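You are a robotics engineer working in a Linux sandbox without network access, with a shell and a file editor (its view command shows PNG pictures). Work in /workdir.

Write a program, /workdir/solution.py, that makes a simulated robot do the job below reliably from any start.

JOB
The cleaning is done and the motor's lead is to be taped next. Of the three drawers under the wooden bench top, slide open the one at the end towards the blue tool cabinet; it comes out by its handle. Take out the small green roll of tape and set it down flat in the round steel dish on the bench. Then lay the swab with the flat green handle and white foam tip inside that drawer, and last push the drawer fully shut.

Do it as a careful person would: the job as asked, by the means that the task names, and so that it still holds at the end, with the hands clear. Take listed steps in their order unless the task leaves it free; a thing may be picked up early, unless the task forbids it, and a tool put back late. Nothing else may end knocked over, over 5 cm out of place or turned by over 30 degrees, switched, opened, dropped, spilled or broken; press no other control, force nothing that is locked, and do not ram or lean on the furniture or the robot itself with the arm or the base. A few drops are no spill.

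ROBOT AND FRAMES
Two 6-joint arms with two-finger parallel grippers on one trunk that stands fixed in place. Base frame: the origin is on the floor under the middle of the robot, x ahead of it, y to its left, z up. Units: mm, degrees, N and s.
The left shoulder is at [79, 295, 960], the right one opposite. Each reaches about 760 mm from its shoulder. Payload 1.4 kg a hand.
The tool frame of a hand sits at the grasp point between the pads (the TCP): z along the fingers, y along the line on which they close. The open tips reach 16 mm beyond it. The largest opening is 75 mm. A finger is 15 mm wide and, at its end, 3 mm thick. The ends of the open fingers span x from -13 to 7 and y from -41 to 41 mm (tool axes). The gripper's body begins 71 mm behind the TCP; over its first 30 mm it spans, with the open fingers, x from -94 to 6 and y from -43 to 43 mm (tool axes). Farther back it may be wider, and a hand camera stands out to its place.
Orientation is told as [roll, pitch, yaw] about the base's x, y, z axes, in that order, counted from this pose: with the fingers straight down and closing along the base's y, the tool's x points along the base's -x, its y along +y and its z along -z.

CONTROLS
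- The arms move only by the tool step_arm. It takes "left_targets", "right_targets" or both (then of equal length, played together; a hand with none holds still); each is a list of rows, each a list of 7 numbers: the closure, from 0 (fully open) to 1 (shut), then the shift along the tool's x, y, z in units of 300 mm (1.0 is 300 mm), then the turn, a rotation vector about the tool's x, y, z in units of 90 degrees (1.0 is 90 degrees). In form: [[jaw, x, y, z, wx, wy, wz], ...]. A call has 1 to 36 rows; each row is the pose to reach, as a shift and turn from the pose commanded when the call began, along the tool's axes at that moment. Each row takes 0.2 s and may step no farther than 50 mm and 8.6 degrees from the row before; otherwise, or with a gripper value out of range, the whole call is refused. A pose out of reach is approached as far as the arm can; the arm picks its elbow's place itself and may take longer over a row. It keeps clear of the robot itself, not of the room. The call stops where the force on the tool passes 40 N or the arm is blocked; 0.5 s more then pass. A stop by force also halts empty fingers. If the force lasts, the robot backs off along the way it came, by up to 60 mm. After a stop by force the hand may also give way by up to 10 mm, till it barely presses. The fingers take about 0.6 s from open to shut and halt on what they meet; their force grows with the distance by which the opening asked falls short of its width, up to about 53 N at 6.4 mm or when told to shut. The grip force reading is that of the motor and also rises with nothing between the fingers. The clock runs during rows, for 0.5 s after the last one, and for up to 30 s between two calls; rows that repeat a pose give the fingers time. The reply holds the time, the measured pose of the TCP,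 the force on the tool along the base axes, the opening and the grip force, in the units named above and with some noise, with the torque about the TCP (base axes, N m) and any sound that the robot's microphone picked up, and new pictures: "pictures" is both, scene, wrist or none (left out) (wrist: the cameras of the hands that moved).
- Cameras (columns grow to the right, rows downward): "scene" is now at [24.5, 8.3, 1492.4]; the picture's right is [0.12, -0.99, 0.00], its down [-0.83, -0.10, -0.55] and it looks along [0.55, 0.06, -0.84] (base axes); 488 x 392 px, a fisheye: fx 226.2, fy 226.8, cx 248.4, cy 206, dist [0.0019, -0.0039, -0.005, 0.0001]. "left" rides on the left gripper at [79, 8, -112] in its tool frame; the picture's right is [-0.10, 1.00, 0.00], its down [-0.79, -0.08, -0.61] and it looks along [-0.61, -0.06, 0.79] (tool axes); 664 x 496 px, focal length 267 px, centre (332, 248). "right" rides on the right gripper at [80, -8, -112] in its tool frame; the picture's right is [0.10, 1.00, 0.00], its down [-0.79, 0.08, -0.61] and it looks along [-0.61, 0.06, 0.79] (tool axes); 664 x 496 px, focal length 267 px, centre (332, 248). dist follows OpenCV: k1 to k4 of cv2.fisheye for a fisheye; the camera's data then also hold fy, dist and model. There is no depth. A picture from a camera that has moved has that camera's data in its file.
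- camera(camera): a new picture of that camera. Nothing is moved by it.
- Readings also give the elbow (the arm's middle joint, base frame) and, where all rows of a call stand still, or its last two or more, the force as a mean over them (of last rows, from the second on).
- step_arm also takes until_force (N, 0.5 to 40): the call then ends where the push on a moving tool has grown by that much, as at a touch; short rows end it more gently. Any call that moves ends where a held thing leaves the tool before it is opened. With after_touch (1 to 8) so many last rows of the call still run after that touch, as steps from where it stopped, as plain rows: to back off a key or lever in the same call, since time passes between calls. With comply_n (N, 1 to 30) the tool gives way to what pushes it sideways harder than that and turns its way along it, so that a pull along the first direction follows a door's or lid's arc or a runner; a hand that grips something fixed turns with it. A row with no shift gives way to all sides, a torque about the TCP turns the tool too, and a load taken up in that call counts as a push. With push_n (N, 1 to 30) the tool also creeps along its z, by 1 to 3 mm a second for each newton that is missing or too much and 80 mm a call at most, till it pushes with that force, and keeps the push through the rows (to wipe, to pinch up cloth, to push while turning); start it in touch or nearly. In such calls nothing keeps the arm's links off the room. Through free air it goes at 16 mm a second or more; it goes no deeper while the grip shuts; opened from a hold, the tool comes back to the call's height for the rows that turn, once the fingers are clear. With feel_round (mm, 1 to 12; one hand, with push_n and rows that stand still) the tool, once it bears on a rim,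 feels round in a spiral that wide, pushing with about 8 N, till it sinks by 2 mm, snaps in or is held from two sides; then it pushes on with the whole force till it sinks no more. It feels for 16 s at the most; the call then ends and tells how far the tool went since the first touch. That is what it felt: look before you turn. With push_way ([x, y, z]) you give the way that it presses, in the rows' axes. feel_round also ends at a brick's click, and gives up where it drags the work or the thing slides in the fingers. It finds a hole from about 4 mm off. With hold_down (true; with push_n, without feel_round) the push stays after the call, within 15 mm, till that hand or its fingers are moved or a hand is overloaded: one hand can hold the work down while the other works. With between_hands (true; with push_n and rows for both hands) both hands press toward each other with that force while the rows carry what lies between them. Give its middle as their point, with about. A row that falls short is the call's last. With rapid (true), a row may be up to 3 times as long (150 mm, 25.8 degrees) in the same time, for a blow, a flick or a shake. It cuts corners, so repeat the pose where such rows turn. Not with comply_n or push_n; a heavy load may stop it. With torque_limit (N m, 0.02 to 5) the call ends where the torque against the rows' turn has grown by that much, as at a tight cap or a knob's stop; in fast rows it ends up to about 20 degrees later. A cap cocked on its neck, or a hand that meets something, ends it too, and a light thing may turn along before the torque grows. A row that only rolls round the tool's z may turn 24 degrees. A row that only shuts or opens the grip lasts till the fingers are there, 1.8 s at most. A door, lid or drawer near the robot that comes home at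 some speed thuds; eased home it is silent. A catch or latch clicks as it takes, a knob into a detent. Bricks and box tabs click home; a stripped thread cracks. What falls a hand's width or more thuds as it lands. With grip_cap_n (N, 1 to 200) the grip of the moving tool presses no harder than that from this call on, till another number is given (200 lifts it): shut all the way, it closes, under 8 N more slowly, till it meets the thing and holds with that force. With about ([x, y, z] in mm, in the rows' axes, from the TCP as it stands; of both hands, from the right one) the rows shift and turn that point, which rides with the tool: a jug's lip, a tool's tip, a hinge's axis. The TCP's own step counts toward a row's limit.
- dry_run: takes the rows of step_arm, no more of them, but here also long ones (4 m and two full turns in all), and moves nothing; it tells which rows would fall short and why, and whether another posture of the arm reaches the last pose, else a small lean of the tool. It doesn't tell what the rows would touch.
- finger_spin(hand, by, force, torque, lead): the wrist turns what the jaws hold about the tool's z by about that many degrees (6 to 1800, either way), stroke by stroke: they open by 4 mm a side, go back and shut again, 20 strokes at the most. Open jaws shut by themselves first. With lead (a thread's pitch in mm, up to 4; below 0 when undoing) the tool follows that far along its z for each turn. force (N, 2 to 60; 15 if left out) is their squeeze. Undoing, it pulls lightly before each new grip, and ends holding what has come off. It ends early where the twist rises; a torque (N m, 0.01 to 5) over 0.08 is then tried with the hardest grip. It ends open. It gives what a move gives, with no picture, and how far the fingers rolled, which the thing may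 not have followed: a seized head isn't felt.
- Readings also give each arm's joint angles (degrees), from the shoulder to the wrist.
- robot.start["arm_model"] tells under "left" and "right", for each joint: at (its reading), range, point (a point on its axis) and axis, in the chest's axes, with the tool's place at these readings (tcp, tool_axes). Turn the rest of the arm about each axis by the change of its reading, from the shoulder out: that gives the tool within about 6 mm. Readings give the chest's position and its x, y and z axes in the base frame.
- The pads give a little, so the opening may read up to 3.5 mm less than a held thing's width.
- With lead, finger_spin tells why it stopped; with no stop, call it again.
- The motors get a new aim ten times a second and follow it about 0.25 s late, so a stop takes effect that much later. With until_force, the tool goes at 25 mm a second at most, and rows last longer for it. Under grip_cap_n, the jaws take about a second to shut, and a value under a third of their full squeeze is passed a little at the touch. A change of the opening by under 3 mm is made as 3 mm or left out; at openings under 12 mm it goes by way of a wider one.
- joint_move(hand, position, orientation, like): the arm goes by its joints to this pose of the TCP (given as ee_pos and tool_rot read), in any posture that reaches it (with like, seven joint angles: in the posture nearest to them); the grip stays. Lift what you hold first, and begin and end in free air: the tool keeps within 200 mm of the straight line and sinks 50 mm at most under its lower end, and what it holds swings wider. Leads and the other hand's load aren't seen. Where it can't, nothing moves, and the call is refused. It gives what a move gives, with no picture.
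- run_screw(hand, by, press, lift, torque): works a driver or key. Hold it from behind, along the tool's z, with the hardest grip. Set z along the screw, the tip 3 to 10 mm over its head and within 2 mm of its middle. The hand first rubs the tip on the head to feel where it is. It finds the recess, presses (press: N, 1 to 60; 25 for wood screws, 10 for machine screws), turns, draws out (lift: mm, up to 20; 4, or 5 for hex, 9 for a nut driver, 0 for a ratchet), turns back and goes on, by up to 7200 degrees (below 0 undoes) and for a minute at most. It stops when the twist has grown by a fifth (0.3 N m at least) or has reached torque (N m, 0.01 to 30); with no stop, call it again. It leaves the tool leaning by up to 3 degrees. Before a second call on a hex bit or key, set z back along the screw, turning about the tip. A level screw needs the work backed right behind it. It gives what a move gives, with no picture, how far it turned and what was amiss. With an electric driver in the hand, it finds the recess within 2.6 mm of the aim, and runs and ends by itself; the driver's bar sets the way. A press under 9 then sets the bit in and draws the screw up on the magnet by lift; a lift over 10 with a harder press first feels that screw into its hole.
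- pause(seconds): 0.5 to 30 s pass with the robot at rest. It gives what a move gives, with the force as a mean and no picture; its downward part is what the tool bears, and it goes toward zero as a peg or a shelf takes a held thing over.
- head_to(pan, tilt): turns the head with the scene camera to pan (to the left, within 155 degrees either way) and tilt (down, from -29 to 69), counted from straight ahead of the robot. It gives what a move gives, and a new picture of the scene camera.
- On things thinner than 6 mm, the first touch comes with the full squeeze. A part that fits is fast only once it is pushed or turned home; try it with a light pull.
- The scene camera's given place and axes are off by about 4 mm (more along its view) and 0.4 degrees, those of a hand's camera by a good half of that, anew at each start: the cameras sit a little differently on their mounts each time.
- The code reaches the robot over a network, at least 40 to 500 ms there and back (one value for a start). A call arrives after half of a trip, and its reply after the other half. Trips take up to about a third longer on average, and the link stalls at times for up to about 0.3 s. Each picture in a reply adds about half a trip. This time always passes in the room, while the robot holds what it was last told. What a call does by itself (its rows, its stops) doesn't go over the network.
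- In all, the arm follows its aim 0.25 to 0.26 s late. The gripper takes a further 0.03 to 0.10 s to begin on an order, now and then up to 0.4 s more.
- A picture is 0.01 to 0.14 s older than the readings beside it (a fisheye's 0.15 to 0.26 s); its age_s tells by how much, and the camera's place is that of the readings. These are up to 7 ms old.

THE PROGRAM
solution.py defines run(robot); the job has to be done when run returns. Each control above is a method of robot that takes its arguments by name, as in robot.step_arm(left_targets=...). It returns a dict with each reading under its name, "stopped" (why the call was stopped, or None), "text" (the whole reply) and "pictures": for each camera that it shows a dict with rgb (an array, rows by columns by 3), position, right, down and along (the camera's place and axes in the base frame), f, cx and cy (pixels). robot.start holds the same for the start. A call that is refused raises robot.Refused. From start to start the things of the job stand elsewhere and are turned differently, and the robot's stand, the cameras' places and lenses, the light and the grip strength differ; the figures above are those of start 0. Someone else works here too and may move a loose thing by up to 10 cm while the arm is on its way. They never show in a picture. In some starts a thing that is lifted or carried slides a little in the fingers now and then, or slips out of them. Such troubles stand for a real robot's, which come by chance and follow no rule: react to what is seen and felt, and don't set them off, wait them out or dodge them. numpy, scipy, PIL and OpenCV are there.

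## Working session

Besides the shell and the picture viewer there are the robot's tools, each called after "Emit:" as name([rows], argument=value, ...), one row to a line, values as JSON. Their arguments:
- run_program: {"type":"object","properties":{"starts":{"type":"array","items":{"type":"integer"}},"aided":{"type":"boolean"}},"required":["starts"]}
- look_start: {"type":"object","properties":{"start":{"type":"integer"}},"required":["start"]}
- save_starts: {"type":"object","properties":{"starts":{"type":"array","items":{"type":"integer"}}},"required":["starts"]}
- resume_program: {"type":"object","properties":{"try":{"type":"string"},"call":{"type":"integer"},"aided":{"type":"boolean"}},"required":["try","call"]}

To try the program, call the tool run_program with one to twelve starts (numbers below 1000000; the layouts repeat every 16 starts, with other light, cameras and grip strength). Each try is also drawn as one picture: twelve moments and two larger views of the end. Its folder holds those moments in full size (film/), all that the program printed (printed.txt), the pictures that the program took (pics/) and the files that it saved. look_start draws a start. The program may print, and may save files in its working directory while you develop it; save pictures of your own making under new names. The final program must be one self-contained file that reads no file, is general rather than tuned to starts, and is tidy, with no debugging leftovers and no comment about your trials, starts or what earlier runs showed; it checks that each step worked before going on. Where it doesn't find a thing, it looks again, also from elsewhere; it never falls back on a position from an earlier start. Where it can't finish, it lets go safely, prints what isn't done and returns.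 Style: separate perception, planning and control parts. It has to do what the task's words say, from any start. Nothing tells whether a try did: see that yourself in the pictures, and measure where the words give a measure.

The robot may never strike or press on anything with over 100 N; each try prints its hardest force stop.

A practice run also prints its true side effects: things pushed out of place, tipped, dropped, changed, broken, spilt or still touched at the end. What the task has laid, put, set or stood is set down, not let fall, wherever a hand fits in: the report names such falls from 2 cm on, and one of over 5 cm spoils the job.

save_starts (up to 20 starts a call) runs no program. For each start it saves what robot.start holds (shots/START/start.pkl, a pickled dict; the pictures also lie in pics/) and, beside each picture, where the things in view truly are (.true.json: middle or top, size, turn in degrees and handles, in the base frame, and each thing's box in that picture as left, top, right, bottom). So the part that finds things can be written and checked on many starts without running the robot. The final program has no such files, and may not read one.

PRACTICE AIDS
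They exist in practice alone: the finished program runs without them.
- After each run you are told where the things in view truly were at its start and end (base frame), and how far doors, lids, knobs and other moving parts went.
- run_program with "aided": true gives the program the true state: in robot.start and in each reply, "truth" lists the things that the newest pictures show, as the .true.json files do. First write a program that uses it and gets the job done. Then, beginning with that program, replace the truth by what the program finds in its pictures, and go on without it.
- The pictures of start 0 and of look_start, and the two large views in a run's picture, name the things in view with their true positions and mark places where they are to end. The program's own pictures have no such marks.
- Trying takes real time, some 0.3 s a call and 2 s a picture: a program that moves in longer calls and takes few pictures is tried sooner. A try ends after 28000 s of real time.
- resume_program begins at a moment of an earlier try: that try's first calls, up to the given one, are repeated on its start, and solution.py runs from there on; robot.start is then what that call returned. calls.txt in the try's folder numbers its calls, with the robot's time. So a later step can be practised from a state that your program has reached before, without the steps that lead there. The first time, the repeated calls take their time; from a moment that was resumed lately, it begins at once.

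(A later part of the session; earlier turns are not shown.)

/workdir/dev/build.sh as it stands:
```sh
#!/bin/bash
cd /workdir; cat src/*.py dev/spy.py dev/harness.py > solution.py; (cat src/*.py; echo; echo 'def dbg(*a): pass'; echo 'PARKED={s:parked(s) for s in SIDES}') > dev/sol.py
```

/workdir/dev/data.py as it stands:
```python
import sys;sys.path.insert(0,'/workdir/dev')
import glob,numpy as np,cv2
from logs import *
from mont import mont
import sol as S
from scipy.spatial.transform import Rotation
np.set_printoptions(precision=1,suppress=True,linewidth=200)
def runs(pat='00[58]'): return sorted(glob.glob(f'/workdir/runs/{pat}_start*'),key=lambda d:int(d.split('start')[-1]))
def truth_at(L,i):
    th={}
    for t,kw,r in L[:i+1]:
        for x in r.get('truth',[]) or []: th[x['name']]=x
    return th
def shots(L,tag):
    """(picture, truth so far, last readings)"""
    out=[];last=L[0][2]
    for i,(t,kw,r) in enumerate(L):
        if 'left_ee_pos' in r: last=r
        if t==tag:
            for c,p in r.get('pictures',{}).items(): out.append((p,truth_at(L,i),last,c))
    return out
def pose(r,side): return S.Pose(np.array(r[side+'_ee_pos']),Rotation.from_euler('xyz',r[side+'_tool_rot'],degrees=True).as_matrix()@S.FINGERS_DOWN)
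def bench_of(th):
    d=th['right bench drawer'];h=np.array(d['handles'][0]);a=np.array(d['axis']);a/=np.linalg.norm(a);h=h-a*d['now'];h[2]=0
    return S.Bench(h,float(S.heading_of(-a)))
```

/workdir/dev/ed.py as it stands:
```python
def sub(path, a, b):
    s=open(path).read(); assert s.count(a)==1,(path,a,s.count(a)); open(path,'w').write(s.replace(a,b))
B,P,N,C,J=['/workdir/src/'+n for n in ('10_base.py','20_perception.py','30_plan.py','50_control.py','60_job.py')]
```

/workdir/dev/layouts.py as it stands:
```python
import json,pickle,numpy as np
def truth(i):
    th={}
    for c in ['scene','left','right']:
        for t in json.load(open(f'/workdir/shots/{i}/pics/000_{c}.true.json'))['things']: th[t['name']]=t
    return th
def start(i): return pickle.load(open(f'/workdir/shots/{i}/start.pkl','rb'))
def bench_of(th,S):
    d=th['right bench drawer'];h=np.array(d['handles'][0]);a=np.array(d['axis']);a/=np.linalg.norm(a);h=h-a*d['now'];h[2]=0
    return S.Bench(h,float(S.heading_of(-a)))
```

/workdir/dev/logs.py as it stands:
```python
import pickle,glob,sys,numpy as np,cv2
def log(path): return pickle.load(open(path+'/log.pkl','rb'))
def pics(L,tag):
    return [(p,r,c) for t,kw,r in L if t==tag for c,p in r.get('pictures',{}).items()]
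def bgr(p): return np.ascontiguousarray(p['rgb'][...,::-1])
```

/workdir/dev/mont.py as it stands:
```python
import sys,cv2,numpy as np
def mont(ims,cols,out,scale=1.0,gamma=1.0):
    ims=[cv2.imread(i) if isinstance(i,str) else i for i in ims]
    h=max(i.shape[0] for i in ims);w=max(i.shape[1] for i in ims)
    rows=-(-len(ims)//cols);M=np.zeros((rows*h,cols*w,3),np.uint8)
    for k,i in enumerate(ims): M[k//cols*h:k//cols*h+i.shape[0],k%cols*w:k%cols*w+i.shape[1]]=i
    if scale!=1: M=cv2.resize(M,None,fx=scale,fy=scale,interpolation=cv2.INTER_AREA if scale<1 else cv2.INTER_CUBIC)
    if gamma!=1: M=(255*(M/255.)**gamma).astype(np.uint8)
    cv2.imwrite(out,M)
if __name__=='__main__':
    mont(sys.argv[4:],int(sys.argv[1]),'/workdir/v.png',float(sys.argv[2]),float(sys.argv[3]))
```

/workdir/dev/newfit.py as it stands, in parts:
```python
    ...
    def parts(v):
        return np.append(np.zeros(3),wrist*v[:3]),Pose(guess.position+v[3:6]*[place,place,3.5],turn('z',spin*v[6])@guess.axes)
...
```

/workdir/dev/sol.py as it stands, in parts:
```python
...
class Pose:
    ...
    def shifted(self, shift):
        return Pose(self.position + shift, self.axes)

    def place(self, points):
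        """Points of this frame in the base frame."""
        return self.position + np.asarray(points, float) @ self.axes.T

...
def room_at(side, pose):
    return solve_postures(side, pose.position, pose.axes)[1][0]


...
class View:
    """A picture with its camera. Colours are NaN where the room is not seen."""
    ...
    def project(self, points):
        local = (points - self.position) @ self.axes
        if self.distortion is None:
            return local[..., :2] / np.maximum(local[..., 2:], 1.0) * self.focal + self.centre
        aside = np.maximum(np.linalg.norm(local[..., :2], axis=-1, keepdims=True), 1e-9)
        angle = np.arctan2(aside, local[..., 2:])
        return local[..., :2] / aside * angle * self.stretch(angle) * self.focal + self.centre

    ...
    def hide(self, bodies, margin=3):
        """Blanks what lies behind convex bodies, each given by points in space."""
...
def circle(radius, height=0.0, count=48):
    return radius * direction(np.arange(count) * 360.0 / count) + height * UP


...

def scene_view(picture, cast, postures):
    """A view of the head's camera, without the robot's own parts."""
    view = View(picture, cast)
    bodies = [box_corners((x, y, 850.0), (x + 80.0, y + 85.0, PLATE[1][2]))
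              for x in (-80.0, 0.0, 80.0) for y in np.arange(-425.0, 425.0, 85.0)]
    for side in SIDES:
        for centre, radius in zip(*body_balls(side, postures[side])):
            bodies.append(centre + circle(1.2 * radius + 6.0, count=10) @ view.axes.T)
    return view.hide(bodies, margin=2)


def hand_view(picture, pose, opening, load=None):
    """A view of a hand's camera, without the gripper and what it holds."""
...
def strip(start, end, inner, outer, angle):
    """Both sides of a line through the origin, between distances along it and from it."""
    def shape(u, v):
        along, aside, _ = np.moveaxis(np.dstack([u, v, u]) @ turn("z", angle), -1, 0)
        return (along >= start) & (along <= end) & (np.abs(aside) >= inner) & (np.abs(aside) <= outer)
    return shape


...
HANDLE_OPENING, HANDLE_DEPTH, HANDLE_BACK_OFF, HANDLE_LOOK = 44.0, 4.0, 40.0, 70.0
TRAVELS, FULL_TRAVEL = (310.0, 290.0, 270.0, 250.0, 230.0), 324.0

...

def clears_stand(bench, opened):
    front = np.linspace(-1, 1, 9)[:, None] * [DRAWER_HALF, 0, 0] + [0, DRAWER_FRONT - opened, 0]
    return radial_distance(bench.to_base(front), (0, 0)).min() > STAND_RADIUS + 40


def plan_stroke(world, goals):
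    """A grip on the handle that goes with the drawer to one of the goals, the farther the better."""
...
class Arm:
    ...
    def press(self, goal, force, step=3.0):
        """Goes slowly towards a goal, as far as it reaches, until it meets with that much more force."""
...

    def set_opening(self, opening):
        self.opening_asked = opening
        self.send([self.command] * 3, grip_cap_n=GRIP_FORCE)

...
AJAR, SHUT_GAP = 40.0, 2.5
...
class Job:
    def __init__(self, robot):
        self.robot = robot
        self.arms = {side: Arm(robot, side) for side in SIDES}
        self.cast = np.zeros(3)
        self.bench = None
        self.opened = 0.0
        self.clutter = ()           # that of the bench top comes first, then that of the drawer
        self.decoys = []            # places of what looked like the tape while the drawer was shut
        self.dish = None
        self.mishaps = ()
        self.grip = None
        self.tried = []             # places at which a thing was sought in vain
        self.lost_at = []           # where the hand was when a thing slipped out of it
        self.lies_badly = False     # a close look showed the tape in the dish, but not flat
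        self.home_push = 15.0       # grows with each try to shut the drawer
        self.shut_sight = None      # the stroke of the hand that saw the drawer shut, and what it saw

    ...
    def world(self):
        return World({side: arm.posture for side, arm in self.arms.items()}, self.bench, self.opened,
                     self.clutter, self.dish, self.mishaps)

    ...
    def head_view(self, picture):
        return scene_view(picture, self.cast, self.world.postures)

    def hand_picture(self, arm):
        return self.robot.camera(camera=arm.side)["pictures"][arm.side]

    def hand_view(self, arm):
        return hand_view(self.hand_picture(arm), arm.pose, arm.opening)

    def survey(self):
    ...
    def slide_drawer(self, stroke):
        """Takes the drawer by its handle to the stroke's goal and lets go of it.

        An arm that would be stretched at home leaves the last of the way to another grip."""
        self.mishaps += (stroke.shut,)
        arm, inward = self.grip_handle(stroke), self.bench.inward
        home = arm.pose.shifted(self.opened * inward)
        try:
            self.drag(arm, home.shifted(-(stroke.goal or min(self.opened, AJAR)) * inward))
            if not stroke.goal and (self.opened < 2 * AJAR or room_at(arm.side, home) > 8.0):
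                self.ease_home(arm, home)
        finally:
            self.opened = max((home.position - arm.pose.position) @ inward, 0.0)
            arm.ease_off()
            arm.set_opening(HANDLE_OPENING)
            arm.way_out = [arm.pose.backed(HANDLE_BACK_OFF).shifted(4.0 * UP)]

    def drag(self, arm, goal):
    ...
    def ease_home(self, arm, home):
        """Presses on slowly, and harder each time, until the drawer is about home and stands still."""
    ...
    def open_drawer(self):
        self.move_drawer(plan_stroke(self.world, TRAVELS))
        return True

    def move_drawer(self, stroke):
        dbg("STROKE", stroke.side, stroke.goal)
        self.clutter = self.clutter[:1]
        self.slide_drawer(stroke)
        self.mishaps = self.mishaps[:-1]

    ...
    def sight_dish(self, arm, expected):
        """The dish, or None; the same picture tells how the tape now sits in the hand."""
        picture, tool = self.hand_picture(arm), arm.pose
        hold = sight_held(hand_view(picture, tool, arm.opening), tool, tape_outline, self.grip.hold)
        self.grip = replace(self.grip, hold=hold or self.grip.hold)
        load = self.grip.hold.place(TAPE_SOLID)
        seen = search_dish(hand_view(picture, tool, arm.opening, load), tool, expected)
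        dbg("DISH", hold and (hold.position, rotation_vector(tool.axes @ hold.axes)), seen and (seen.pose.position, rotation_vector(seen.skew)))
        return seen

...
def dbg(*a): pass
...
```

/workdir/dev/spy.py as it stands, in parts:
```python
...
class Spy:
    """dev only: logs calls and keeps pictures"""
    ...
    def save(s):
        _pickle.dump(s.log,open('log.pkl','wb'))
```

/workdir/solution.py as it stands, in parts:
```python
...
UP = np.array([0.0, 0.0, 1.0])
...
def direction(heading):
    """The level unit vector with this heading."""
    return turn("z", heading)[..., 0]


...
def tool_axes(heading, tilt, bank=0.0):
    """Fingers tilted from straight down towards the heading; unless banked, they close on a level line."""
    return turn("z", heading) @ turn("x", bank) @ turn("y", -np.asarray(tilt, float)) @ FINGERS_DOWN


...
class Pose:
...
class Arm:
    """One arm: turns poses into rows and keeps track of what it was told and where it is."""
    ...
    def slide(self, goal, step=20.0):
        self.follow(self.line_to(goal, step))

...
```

View /workdir/v.png

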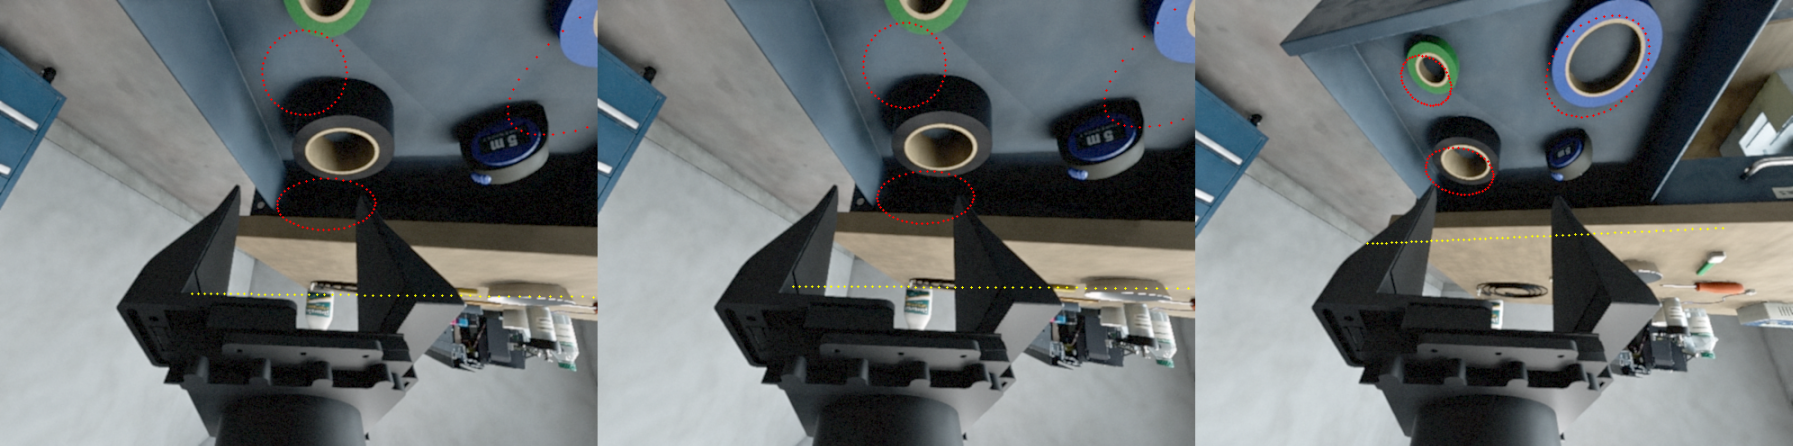

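```bash
cd /workdir/runs && grep -h "SEEN\|^DISH\|TAKE\|PUT\|HANDLE" 018_start119/dbg.txt | cut -c1-170 | head -30; python3 - <<'EOF'
import glob,re,numpy as np
rows=[]
for f in sorted(glob.glob('01[4-9]*/dbg.txt')):
    take=None
    for l in open(f):
        if l.startswith('TAKE'): take=l
        if l.startswith('SEEN'):
            v=np.array(re.findall(r'\[([^\]]*)\]',l)[-1].split(),float)
            t=take.split();h=float(t[3][1:]);c,s=np.cos(np.radians(h)),np.sin(np.radians(h))
            rows.append((f.split('/')[0],t[1],t[2],np.linalg.norm(v),v[1]*c-v[0]*s,v[0]*c+v[1]*s,v[2],take.split('q=')[1].strip()))
a=np.array([r[3:7] for r in rows]);print(len(a),np.percentile(a,[1,10,50,90,99],axis=0).round(1))
seen=set()
for r in sorted(rows,key=lambda r:-r[3])[:40]:
    if r[0] not in seen: seen.add(r[0]);print(r[:3],np.round(r[3:7],1),r[7])
EOF
```

```text
HANDLE [ -9.7 -15.2  -1.7] [-2.2  0.8 -0.8]
HANDLE [-13.9 -12.4   0. ] [2.1 2.5 1.1]
TAKE right t40.0 h-45 [ 627.4 -153.9  683.6] hov[ 0.  0. 90.] peek34 goal=False q=[ 21.   87.6  30.2  43.3 -36.   59.8]
SEEN tape [ 618.3 -176.6  657.6] -0.0 [-0.9  7.2 -3.4]
SEEN tape [ 623.5 -172.4  669.6] -0.0 [-0.5  3.7 -2.9]
SEEN tape [ 622.7 -169.9  670.3] -0.0 [-0.   4.  -2.8]
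PUT right t35.0 h-60 [540.3 -89.  684.1] hov[  0.   0. 110.] peek34 goal=False q=[ 30.2  82.   39.5  58.6 -35.   90.3]
TAKE left t40.0 h-60 [547.  -87.9 683.6] hov[  0.   0. 110.] peek34 goal=False q=[-35.8  80.7  47.5  14.4 -15.3  19. ]
SEEN tape [ 537.6 -101.9  682.7] -0.0 [-2.6  1.8 -2. ]
SEEN tape [ 537.2 -104.6  679.8] 0.0 [-1.8  1.7 -2.2]
PUT left t45.0 h15 [697.6 366.6 817.6] hov[-16.7  -4.5  70. ] peek70 goal=True q=[ 4.6 64.3 52.2 19.   7.4 -7.4]
DISH (array([ 3.3, -1. ,  8.8]), array([ 0.3, -6.4, 14.5])) (array([694.2, 358.7, 799.6]), array([-1.3, -0.6, -1.1]))
DISH (array([ 3.2, -0.6,  9.5]), array([-1.3, -5.5, 13.7])) (array([694.8, 356.8, 800.4]), array([-1. , -0.8, -1.3]))
TAKE left t20.0 h56 [585.6 435.5 817.2] hov[-4.7 -6.9 70. ] peek27 goal=False q=[ 13.4  65.4  40.6  59.   13.4 -40.9]
SEEN swab [581.1 412.6 807.7] -121.45 [ 2.3  3.9 -0.3]
SEEN swab [577.  419.5 806.6] -121.74 [1.8 2.6 0.3]
SEEN swab [578.  418.9 806.3] -121.66 [2.7 4.9 0.2]
PUT left t15.0 h16 [560.  109.8 684.7] hov[  0.   0. 110.] peek27 goal=True q=[-20.9  79.4  42.6  45.8   8.9 -35.9]
PUT left t15.0 h16 [560.  109.8 684.7] hov[  0.   0. 110.] peek27 goal=True q=[-20.9  79.4  42.6  45.8   8.9 -35.9]
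PUT left t15.0 h16 [560.  109.8 684.7] hov[  0.   0. 110.] peek27 goal=True q=[-20.9  79.4  42.6  45.8   8.9 -35.9]
PUT left t15.0 h16 [560.  109.8 684.7] hov[  0.   0. 110.] peek27 goal=True q=[-20.9  79.4  42.6  45.8   8.9 -35.9]
PUT left t15.0 h16 [560.  109.8 684.7] hov[  0.   0. 110.] peek27 goal=True q=[-20.9  79.4  42.6  45.8   8.9 -35.9]
PUT left t15.0 h16 [560.  109.8 684.7] hov[  0.   0. 110.] peek27 goal=True q=[-20.9  79.4  42.6  45.8   8.9 -35.9]
PUT left t15.0 h16 [560.  109.8 684.7] hov[  0.   0. 110.] peek27 goal=True q=[-20.9  79.4  42.6  45.8   8.9 -35.9]
PUT left t15.0 h16 [560.  109.8 684.7] hov[  0.   0. 110.] peek27 goal=True q=[-20.9  79.4  42.6  45.8   8.9 -35.9]
PUT left t15.0 h16 [560.  109.8 684.7] hov[  0.   0. 110.] peek27 goal=True q=[-20.9  79.4  42.6  45.8   8.9 -35.9]
PUT left t15.0 h16 [560.  109.8 684.7] hov[  0.   0. 110.] peek27 goal=True q=[-20.9  79.4  42.6  45.8   8.9 -35.9]
PUT left t15.0 h16 [560.  109.8 684.7] hov[  0.   0. 110.] peek27 goal=True q=[-20.9  79.4  42.6  45.8   8.9 -35.9]
PUT left t15.0 h16 [560.  109.8 684.7] hov[  0.   0. 110.] peek27 goal=True q=[-20.9  79.4  42.6  45.8   8.9 -35.9]
361 [[ 0.6 -6.  -6.7 -3.7]
 [ 1.4 -4.  -3.6 -2.4]
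 [ 3.7 -1.5 -0.1 -0.8]
 [ 6.2  1.5  3.4  0.8]
 [ 9.2  6.   7.1  1.5]]
('017_start72', 'right', 't0.0') [10.5  9.1 -4.2 -3.2] [ 1.8 52.4 66.  61.6  0.  81.1]
('016_start73', 'left', 't0.0') [ 9.8 -2.4  9.5 -0.3] [14.1 54.2 62.7 63.1  0.  -0.9]
('014_start55', 'right', 't40.0') [ 8.   6.  -4.9 -2.1] [ 20.9  86.1  33.5  41.5 -35.9  59.7]
('018_start119', 'right', 't40.0') [ 8.   4.5 -5.7 -3.4] [ 21.   87.6  30.2  43.3 -36.   59.8]
('018_start103', 'left', 't20.0') [ 8.  -0.2  8.  -0.2] [ 11.3  59.5  51.9  55.   14.8 -46.6]
('018_start111', 'right', 't-5.0') [ 7.9 -7.   3.5 -1.1] [57.6 65.  75.3 44.6  1.1 12.5]
('014_start57', 'left', 't15.0') [ 7.8 -6.5  4.  -1.4] [-16.7  63.5  44.   57.6  -2.1   7.8]
('017_start89', 'left', 't5.0') [ 7.7 -1.5 -7.4 -1.6] [ -8.2  59.5  51.9  66.    4.3 -58.5]
('014_start56', 'right', 't45.0') [ 7.5 -3.6  5.2 -4. ] [  5.1  36.4 105.   -4.6 -14.1  14.5]
('016_start63', 'right', 't0.0') [ 7.2 -6.9  1.8  0.4] [60.9 61.3 81.9 36.8  0.   0.9]
('016_start60', 'right', 't30.0') [ 7.1 -1.5 -6.7  1.5] [29.9 36.7 96.6 16.7 -2.1  3.6]
('019_start136', 'right', 't0.0') [ 6.9 -2.4 -5.7 -3.1] [ 19.1  52.4  66.   61.6   0.  -81.1]
('016_start71', 'right', 't40.0') [ 6.9  3.6 -5.4 -2.3] [ 21.5  86.5  32.5  42.5 -36.1  60.5]
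('019_start3', 'left', 't30.0') [ 6.8 -5.   1.5 -4.4] [-44.3  80.   44.8  26.1  -7.8  13.7]
('016_start59', 'right', 't-15.0') [ 6.8 -6.7  0.3  0.5] [49.7 80.7 45.3 68.2  5.  19.1]
('016_start61', 'right', 't15.0') [ 6.7  0.5 -6.7 -0.6] [ 24.9  39.7  87.6  44.   12.3 -54.3]
('017_start79', 'right', 't-5.0') [ 6.6 -5.7  3.2 -1.1] [57.8 66.7 71.5 46.6  1.1 12.7]
('017_start87', 'right', 't35.0') [ 6.5  4.6 -3.8 -2.6] [ 20.9  86.7  31.4  38.1 -26.4  45.2]
('018_start121', 'left', 't5.0') [ 6.4 -3.4  5.2 -1.4] [-7.4 56.1 58.5 60.8 -1.8 21.5]
('018_start104', 'right', 't0.0') [ 6.4  4.2 -4.1 -2.5] [ 1.3 43.6 82.  54.4  0.  82. ]
('019_start135', 'left', 't20.0') [ 6.2  6.1 -1.2  0.3] [ 12.2  60.2  50.7  54.3  13.5 -41.4]
('017_start70', 'left', 't0.0') [ 6.2 -5.  -3.5 -1.2] [ -3.4  72.4  58.   49.5   0.  -48.4]
```

```bash
cd /workdir/dev && cat > t22.py <<'EOF'
import glob,re,numpy as np
from data import *
rows=[]
def vec(l,k=0): return np.array(re.findall(r'\[([^\]]*)\]',l)[k].replace(',',' ').split(),float)
for d in runs('01[6-9]'):
    f=d+'/dbg.txt';Ls=open(f).read().split('\n');L=log(d)
    b=bench_of(next(truth_at(L,i) for i in range(len(L)) if 'right bench drawer' in truth_at(L,i)))
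    H=vec(next(l for l in Ls if l.startswith('HANDLE')))
    i=next((k for k,l in enumerate(Ls) if l.startswith('TAKE')),None)
    if i is None: continue
    loc=[l for l in Ls[:i] if l.startswith('LOCATED')][-1];T=vec([l for l in Ls[:i] if 'T insulating' in l][-1])
    j=next((k for k in range(i,len(Ls)) if Ls[k].startswith(('OFFSET','SETBACK'))))
    if Ls[j].startswith('SETB'): continue
    seen=vec([l for l in Ls[i:j] if l.startswith('SEEN')][-1])
    e=(seen-vec(loc))@b.axes;t=(T-vec(loc))@b.axes
    if np.hypot(*e[:2])<40: rows.append([*H,*e,*t[:2]])
a=np.array(rows);print(len(a));print('mean',a.mean(0).round(1));print('sd',a.std(0).round(1));print(np.corrcoef(a.T).round(2))
print('resid v',(a[:,4]-0.5*a[:,1]).std(),(a[:,4]-a[:,1]).std())
EOF
python3 t22.py
```

```text
43
mean [ 0.9 -1.8 -0.1  0.5 -6.9  2.1 -0.1 -2.5]
sd [ 7.5 11.4  5.9  7.2  9.6  4.9  5.2  8.2]
[[ 1.   0.2  0.1  0.6  0.4 -0.1  0.7  0.5]
 [ 0.2  1.  -0.7 -0.   0.6 -0.2  0.1  0.8]
 [ 0.1 -0.7  1.   0.  -0.3  0.5  0.1 -0.3]
 [ 0.6 -0.   0.   1.   0.1  0.   0.8  0. ]
 [ 0.4  0.6 -0.3  0.1  1.  -0.3  0.1  0.8]
 [-0.1 -0.2  0.5  0.  -0.3  1.   0.1 -0.1]
 [ 0.7  0.1  0.1  0.8  0.1  0.1  1.   0.1]
 [ 0.5  0.8 -0.3  0.   0.8 -0.1  0.1  1. ]]
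resid v 7.489740682485848 9.178738094911685
```

```bash
cd /workdir && cp solution.py /tmp/solution_dev.py && (cat src/*.py dev/spy.py; cat <<'EOF'

def run(robot):
    spy=Spy(robot);a=Arm(spy,'right');h=direction(30.);p=a.command
    def pic(): spy.camera(camera='right')
    pic()
    for shift,nod in ((-40*h,0),(0*h,0),(-40*UP,0),(0*h,0),(-40*h,-10),(-40*h,0),(-40*h,8),(-40*h,0)):
        a.slide(Pose(p.position+shift,tool_axes(30.,25.-nod)));pic()
    spy.save()
EOF
) > solution.py; grep -n "^4[789] \|^ *4[789][:. ]" runs/019_start119/calls.txt | cut -c1-150
```

```text
47:47 133.5 s step_arm
48:48 135.9 s step_arm
49:49 136.0 s camera
```

Emit:
resume_program(try="019_start119", call=48, aided=true)

```text
start 119: the program ran to its end; ended at 146 s after 17 calls; force stops 0; side effects: none; picture: runs/020_start119/film.png
truly, at the start (base frame, mm): right bench drawer middle [821.0, 183.0, 691.0], slid to 0.0 (shut 0.0, open 330.0); steel parts dish middle [693.0, 357.0, 813.0], turned 142.0 degrees; foam swab middle [573.0, 418.0, 806.0], turned -123.0 degrees; sponge middle [449.0, 803.0, 816.0]; star screwdriver middle [637.0, 544.0, 813.0], turned 45.0 degrees; middle bench drawer middle [523.0, 481.0, 691.0], slid to 0.0 (shut 0.0, open 330.0); left bench drawer middle [225.0, 778.0, 691.0], slid to 0.0 (shut 0.0, open 330.0)
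truly, at the end (base frame, mm): right bench drawer middle [597.0, -41.0, 691.0], slid to 316.3 (shut 0.0, open 330.0); insulating tape middle [621.0, -163.0, 677.0], turned -43.0 degrees; steel parts dish middle [693.0, 357.0, 813.0], turned 142.0 degrees; foam swab middle [573.0, 418.0, 806.0], turned -123.0 degrees; right bench drawer inside top [619.0, -19.0, 667.0], turned -45.0 degrees; duct tape middle [717.0, -61.0, 692.0], turned -45.0 degrees; masking tape middle [491.0, -4.0, 680.0], turned -45.0 degrees; tape measure middle [611.0, 73.0, 701.0], turned -15.0 degrees
truly, parts that move: right bench drawer slides from 0 (shut) to 330 (open) mm: 0 at the start, 0 to 317.2 on the way, 316.3 at the end; middle bench drawer slides from 0 (shut) to 330 (open) mm: 0 at the start, 0 to 0 on the way, 0 at the end; left bench drawer slides from 0 (shut) to 330 (open) mm: 0 at the start, 0 to 0 on the way, 0 at the end; volts dial turns from 0 (shut) to 240 (open) degrees: 0 at the start, 0 to 0 on the way, 0 at the end; tester power switch turns from -12 (shut) to 12 (open) degrees: -12 at the start, -12 to -12 on the way, -12 at the end; motor pulley turns from 0 (shut) to 360 (open) degrees: -0 at the start, -0 to -0 on the way, -0 at the end
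```

```bash
cd /workdir/dev && cat > t23.py <<'EOF'
from replay import *
L=log('/workdir/runs/020_start119');ims=[];prev=L[0][2]
for t,kw,r in L[1:]:
    if t!='camera': prev=r;continue
    p=r['pictures']['right'];v=S.View(p);im=(255*(bgr(p)/255.)**.6).astype(np.uint8).copy()
    for c,rad,h in (([621,-163,667.5],31,19),([717,-61,667.5],57,48),([491,-4,667.5],56,25)):
        for q in v.project(np.array(c)+S.circle(rad,h)): cv2.circle(im,tuple(q.astype(int).tolist()),1,(0,0,255),-1)
    ims.append(im[:330]);print(prev['right_ee_pos'],prev['right_tool_rot'],prev['right_joint angles'])
mont(ims,3,'/workdir/v.png',.8)
EOF
python3 t23.py
```

```text
[631.5, -155.6, 800.8] [-0.3, -25.5, 29.9] [13.4, 75.8, 0.0, 25.3, 54.3, 83.3, -15.0]
[601.8, -175.8, 805.6] [-1.0, -26.7, 30.5] [12.0, 58.0, 0.0, 59.4, 36.8, 82.8, -16.6]
[632.3, -160.7, 804.2] [-0.1, -25.2, 30.2] [12.8, 77.6, 0.0, 20.6, 57.6, 82.8, -15.8]
[643.1, -157.0, 778.3] [-1.0, -27.8, 30.6] [12.9, 77.0, 0.0, 28.4, 47.6, 82.8, -15.7]
[627.8, -160.9, 786.6] [0.4, -23.8, 30.0] [12.9, 78.8, 0.0, 21.9, 56.6, 82.8, -15.8]
[601.8, -176.9, 807.3] [-0.9, -36.7, 30.6] [10.8, 49.7, 0.0, 78.2, 16.8, 79.2, -16.0]
[598.4, -178.7, 808.6] [0.4, -26.3, 29.6] [11.5, 57.5, 0.0, 59.6, 37.9, 81.7, -16.4]
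[596.4, -179.0, 800.1] [0.4, -17.0, 30.0] [12.4, 72.1, 0.0, 31.2, 60.6, 84.5, -16.9]
[602.3, -175.3, 807.5] [-0.8, -26.9, 30.7] [12.0, 58.0, 0.0, 58.9, 37.2, 82.4, -16.8]
```

View /workdir/v.png

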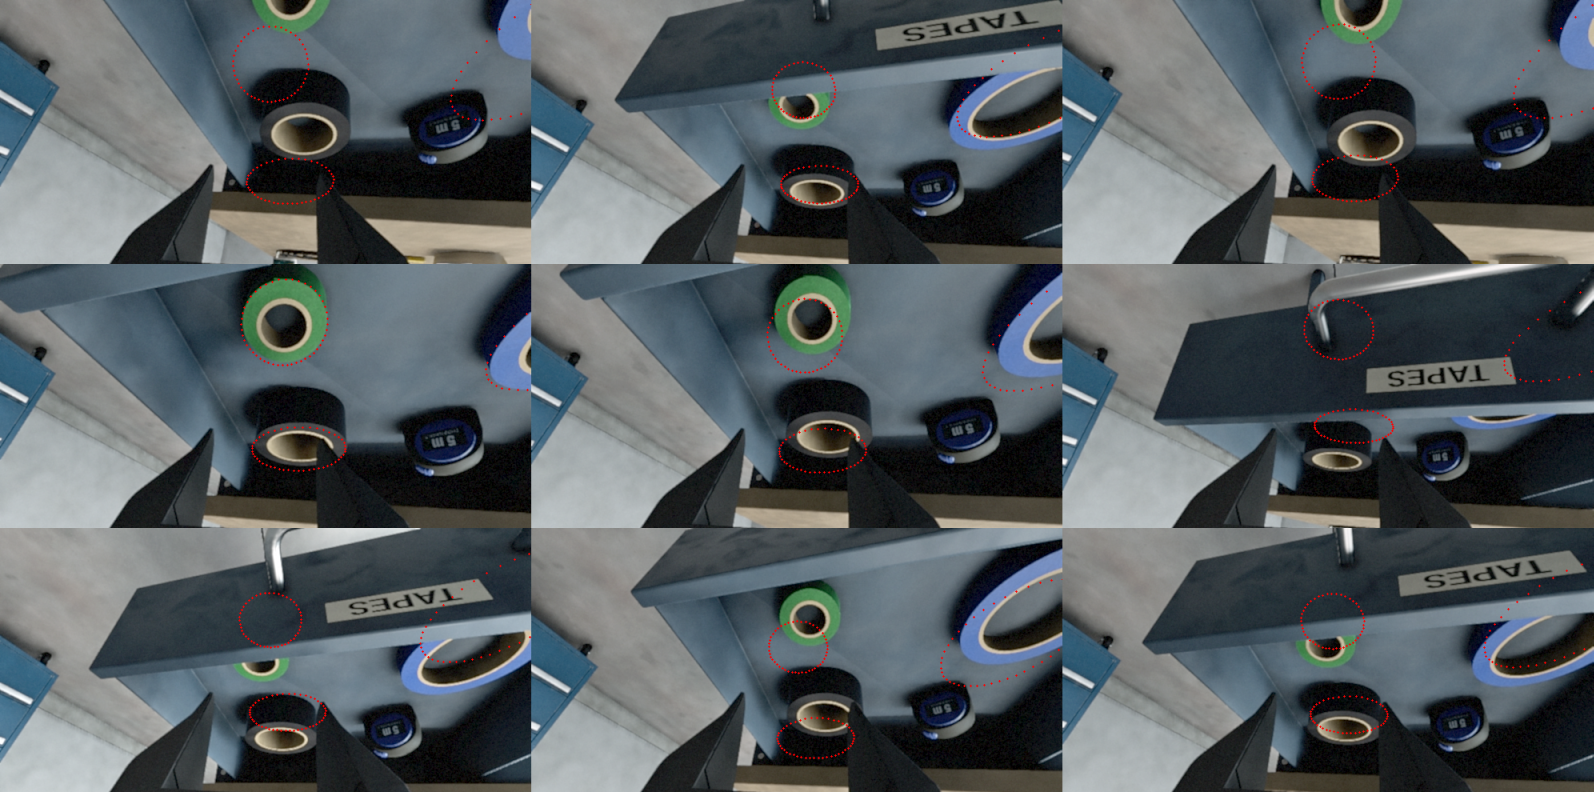

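```bash
cd /workdir && (cat src/*.py dev/spy.py; cat <<'EOF'

def run(robot):
    spy=Spy(robot);a=Arm(spy,'right');h=direction(30.);p=a.command
    def pic(): spy.camera(camera='right')
    pic();spy.pause(seconds=0.5);pic();spy.pause(seconds=5.0);pic()
    for shift,nod in ((-6*h,0),(-12*h,0),(-20*h,0),(-12*h,0),(-6*h,0),(0*h,0)):
        a.slide(Pose(p.position+shift,tool_axes(30.,25.-nod)));pic()
    spy.save()
EOF
) > solution.py
```

```text
(no output)
```

Emit:
resume_program(try="019_start119", call=48, aided=true)

```text
start 119: the program ran to its end; ended at 148 s after 17 calls; force stops 0; side effects: none; picture: runs/021_start119/film.png
truly, at the start (base frame, mm): right bench drawer middle [821.0, 183.0, 691.0], slid to 0.0 (shut 0.0, open 330.0); steel parts dish middle [693.0, 357.0, 813.0], turned 142.0 degrees; foam swab middle [573.0, 418.0, 806.0], turned -123.0 degrees; sponge middle [449.0, 803.0, 816.0]; star screwdriver middle [637.0, 544.0, 813.0], turned 45.0 degrees; middle bench drawer middle [523.0, 481.0, 691.0], slid to 0.0 (shut 0.0, open 330.0); left bench drawer middle [225.0, 778.0, 691.0], slid to 0.0 (shut 0.0, open 330.0)
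truly, at the end (base frame, mm): right bench drawer middle [597.0, -41.0, 691.0], slid to 316.5 (shut 0.0, open 330.0); insulating tape middle [621.0, -163.0, 677.0], turned -43.0 degrees; steel parts dish middle [693.0, 357.0, 813.0], turned 142.0 degrees; foam swab middle [573.0, 418.0, 806.0], turned -123.0 degrees; right bench drawer inside top [618.0, -19.0, 667.0], turned -45.0 degrees; duct tape middle [717.0, -61.0, 692.0], turned -45.0 degrees; masking tape middle [490.0, -4.0, 680.0], turned -45.0 degrees; tape measure middle [610.0, 73.0, 701.0], turned -15.0 degrees
truly, parts that move: right bench drawer slides from 0 (shut) to 330 (open) mm: 0 at the start, 0 to 316.5 on the way, 316.5 at the end; middle bench drawer slides from 0 (shut) to 330 (open) mm: 0 at the start, 0 to 0 on the way, 0 at the end; left bench drawer slides from 0 (shut) to 330 (open) mm: 0 at the start, 0 to 0 on the way, 0 at the end
```

```bash
cd /workdir/dev && sed -i 's/020_start/021_start/' t23.py && python3 t23.py
```

```text
[631.5, -155.6, 800.8] [-0.3, -25.5, 29.9] [13.4, 75.8, 0.0, 25.3, 54.3, 83.3, -15.0]
[630.6, -156.0, 793.1] [-0.2, -25.0, 29.8] [13.4, 76.5, 0.0, 25.5, 53.9, 83.3, -15.0]
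[629.1, -156.6, 790.8] [0.0, -24.6, 29.8] [13.3, 76.4, 0.0, 26.0, 53.8, 83.3, -15.0]
[626.6, -159.5, 803.7] [-0.1, -25.4, 30.1] [13.1, 71.8, 0.0, 32.5, 51.3, 82.9, -15.5]
[624.4, -161.7, 803.0] [-0.3, -25.9, 30.1] [12.9, 68.9, 0.0, 38.5, 47.6, 82.9, -15.5]
[614.4, -166.7, 796.5] [0.0, -24.9, 29.9] [12.6, 66.1, 0.0, 45.3, 44.7, 82.8, -15.7]
[628.8, -163.4, 817.9] [-0.8, -27.3, 30.2] [12.6, 67.4, 0.0, 38.4, 47.8, 82.9, -15.7]
[630.2, -161.8, 811.6] [-0.5, -26.1, 30.1] [12.8, 71.4, 0.0, 31.6, 51.7, 82.9, -15.7]
[631.2, -160.4, 806.1] [-0.1, -25.1, 30.1] [12.9, 77.0, 0.0, 21.4, 57.5, 82.9, -15.7]
```

View /workdir/v.png

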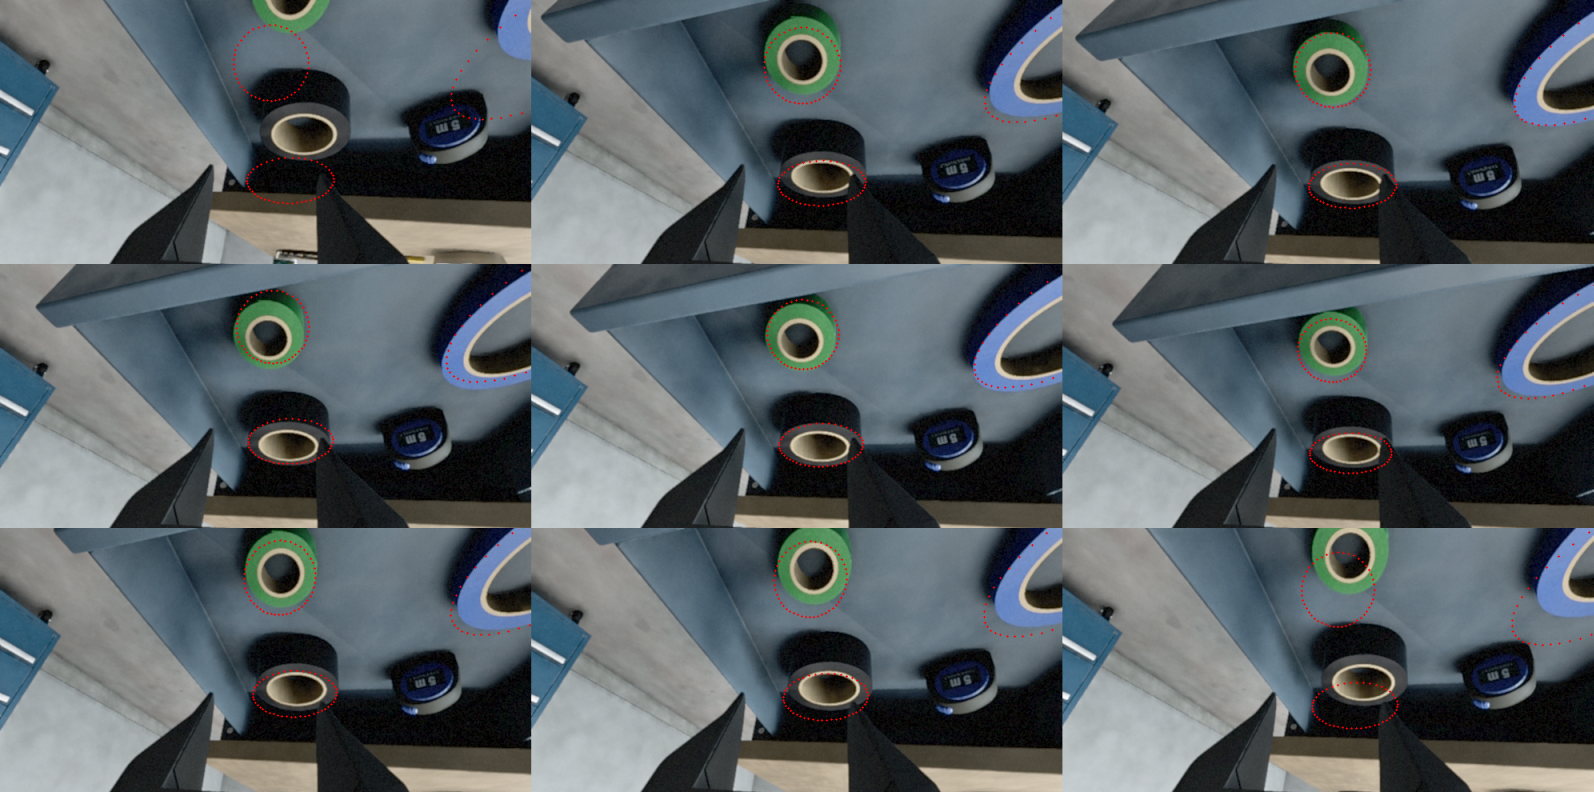

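```bash
cd /workdir && cat > /tmp/e6.py <<'EOF'
import sys; sys.path.insert(0,'/workdir/dev')
from ed import *
sub(C,'''    def set_opening(self, opening):''','''    def picture(self):
        """A picture from the hand, once the soft joints have come to rest."""
        self.reply = self.robot.pause(seconds=1.2)
        return self.robot.camera(camera=self.side)["pictures"][self.side]

    def set_opening(self, opening):''')
sub(J,'''    def hand_picture(self, arm):
        return self.robot.camera(camera=arm.side)["pictures"][arm.side]

    def hand_view(self, arm):
        return hand_view(self.hand_picture(arm), arm.pose, arm.opening)
''','''    def hand_view(self, arm):
        return hand_view(arm.picture(), arm.pose, arm.opening)
''')
sub(J,'''picture, tool = self.hand_picture(arm), arm.pose''','''picture, tool = arm.picture(), arm.pose''')
# head bias
sub(J,'''        return scene_view(picture, self.cast, self.world.postures)
''','''        return scene_view(picture, self.cast, self.world.postures, self.head_shift)
''')
sub(J,'''        self.cast = np.zeros(3)
''','''        self.cast = np.zeros(3)
        self.head_shift = np.zeros(3)   # by which what the head sees is corrected
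''')
sub(P,'''def scene_view(picture, cast, postures):
    """A view of the head's camera, without the robot's own parts."""
    view = View(picture, cast)
''','''def scene_view(picture, cast, postures, shift=0.0):
    """A view of the head's camera, without the robot's own parts; the shift corrects its place."""
    view = View(picture, cast)
''')
sub(P,'''    return view.hide(bodies, margin=2)
''','''    view.hide(bodies, margin=2)
    view.position += shift
    return view
''')
sub(J,'''        self.move_drawer(plan_stroke(self.world, TRAVELS))
        return True
''','''        """Pulls the drawer out. Head and hand differ about its place; the truth lies between them."""
        self.move_drawer(plan_stroke(self.world, TRAVELS))
        stroke, shift = self.shut_sight
        self.head_shift = shift * [0.6, 0.6, 0.0]
        self.bench = replace(self.bench, origin=self.bench.origin + self.head_shift)
        self.shut_sight = stroke, shift - self.head_shift
        return True
''')
# full pull
sub(N,'''(310.0, 290.0, 270.0, 250.0, 230.0), 324.0''','''(310.0, 290.0, 270.0, 250.0, 230.0), 328.0''')
sub(J,'''            self.drag(arm, home.shifted(-(stroke.goal or min(self.opened, AJAR)) * inward))
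            if not stroke.goal and (self.opened < 2 * AJAR or room_at(arm.side, home) > 8.0):
                self.ease_home(arm, home)
''','''            brisk = np.clip(stroke.goal, min(self.opened, AJAR), max(self.opened, *TRAVELS))
            self.drag(arm, home.shifted(-brisk * inward))
            if stroke.goal == FULL_TRAVEL:
                arm.press(arm.command.shifted(-36.0 * inward), 18.0, 1.4)
            elif not stroke.goal and (self.opened < 2 * AJAR or room_at(arm.side, home) > 8.0):
                self.ease_home(arm, home)
''')
EOF
python3 /tmp/e6.py && dev/build.sh && grep -n "hand_picture" src/*.py; cd dev; sed -i 's/^def clears_stand/def clears_stand/' sol.py; OMP_NUM_THREADS=1 python3 sim.py 7
```

```text
7 l310.0
    tape: (c105.18384586241682 slide r328.0) [r t35 r569 z684 roll59 room18 hov110/34 a12 f1 > r t35 r508 z684 roll90 room31 hov110/34] c97 [l t40 r618 z684 roll32 room19 hov110/34 a7 f5 > l t40 r635 z818 roll-9 room22 hov70/70] c30 (g10) 26s
    swab: [l t20 r527 z817 roll-44 room31 hov70/27 a73 f40 > l t20 r635 z689 roll86 room28 hov70/27] c24 (g6) 4s  shut l0.0
```

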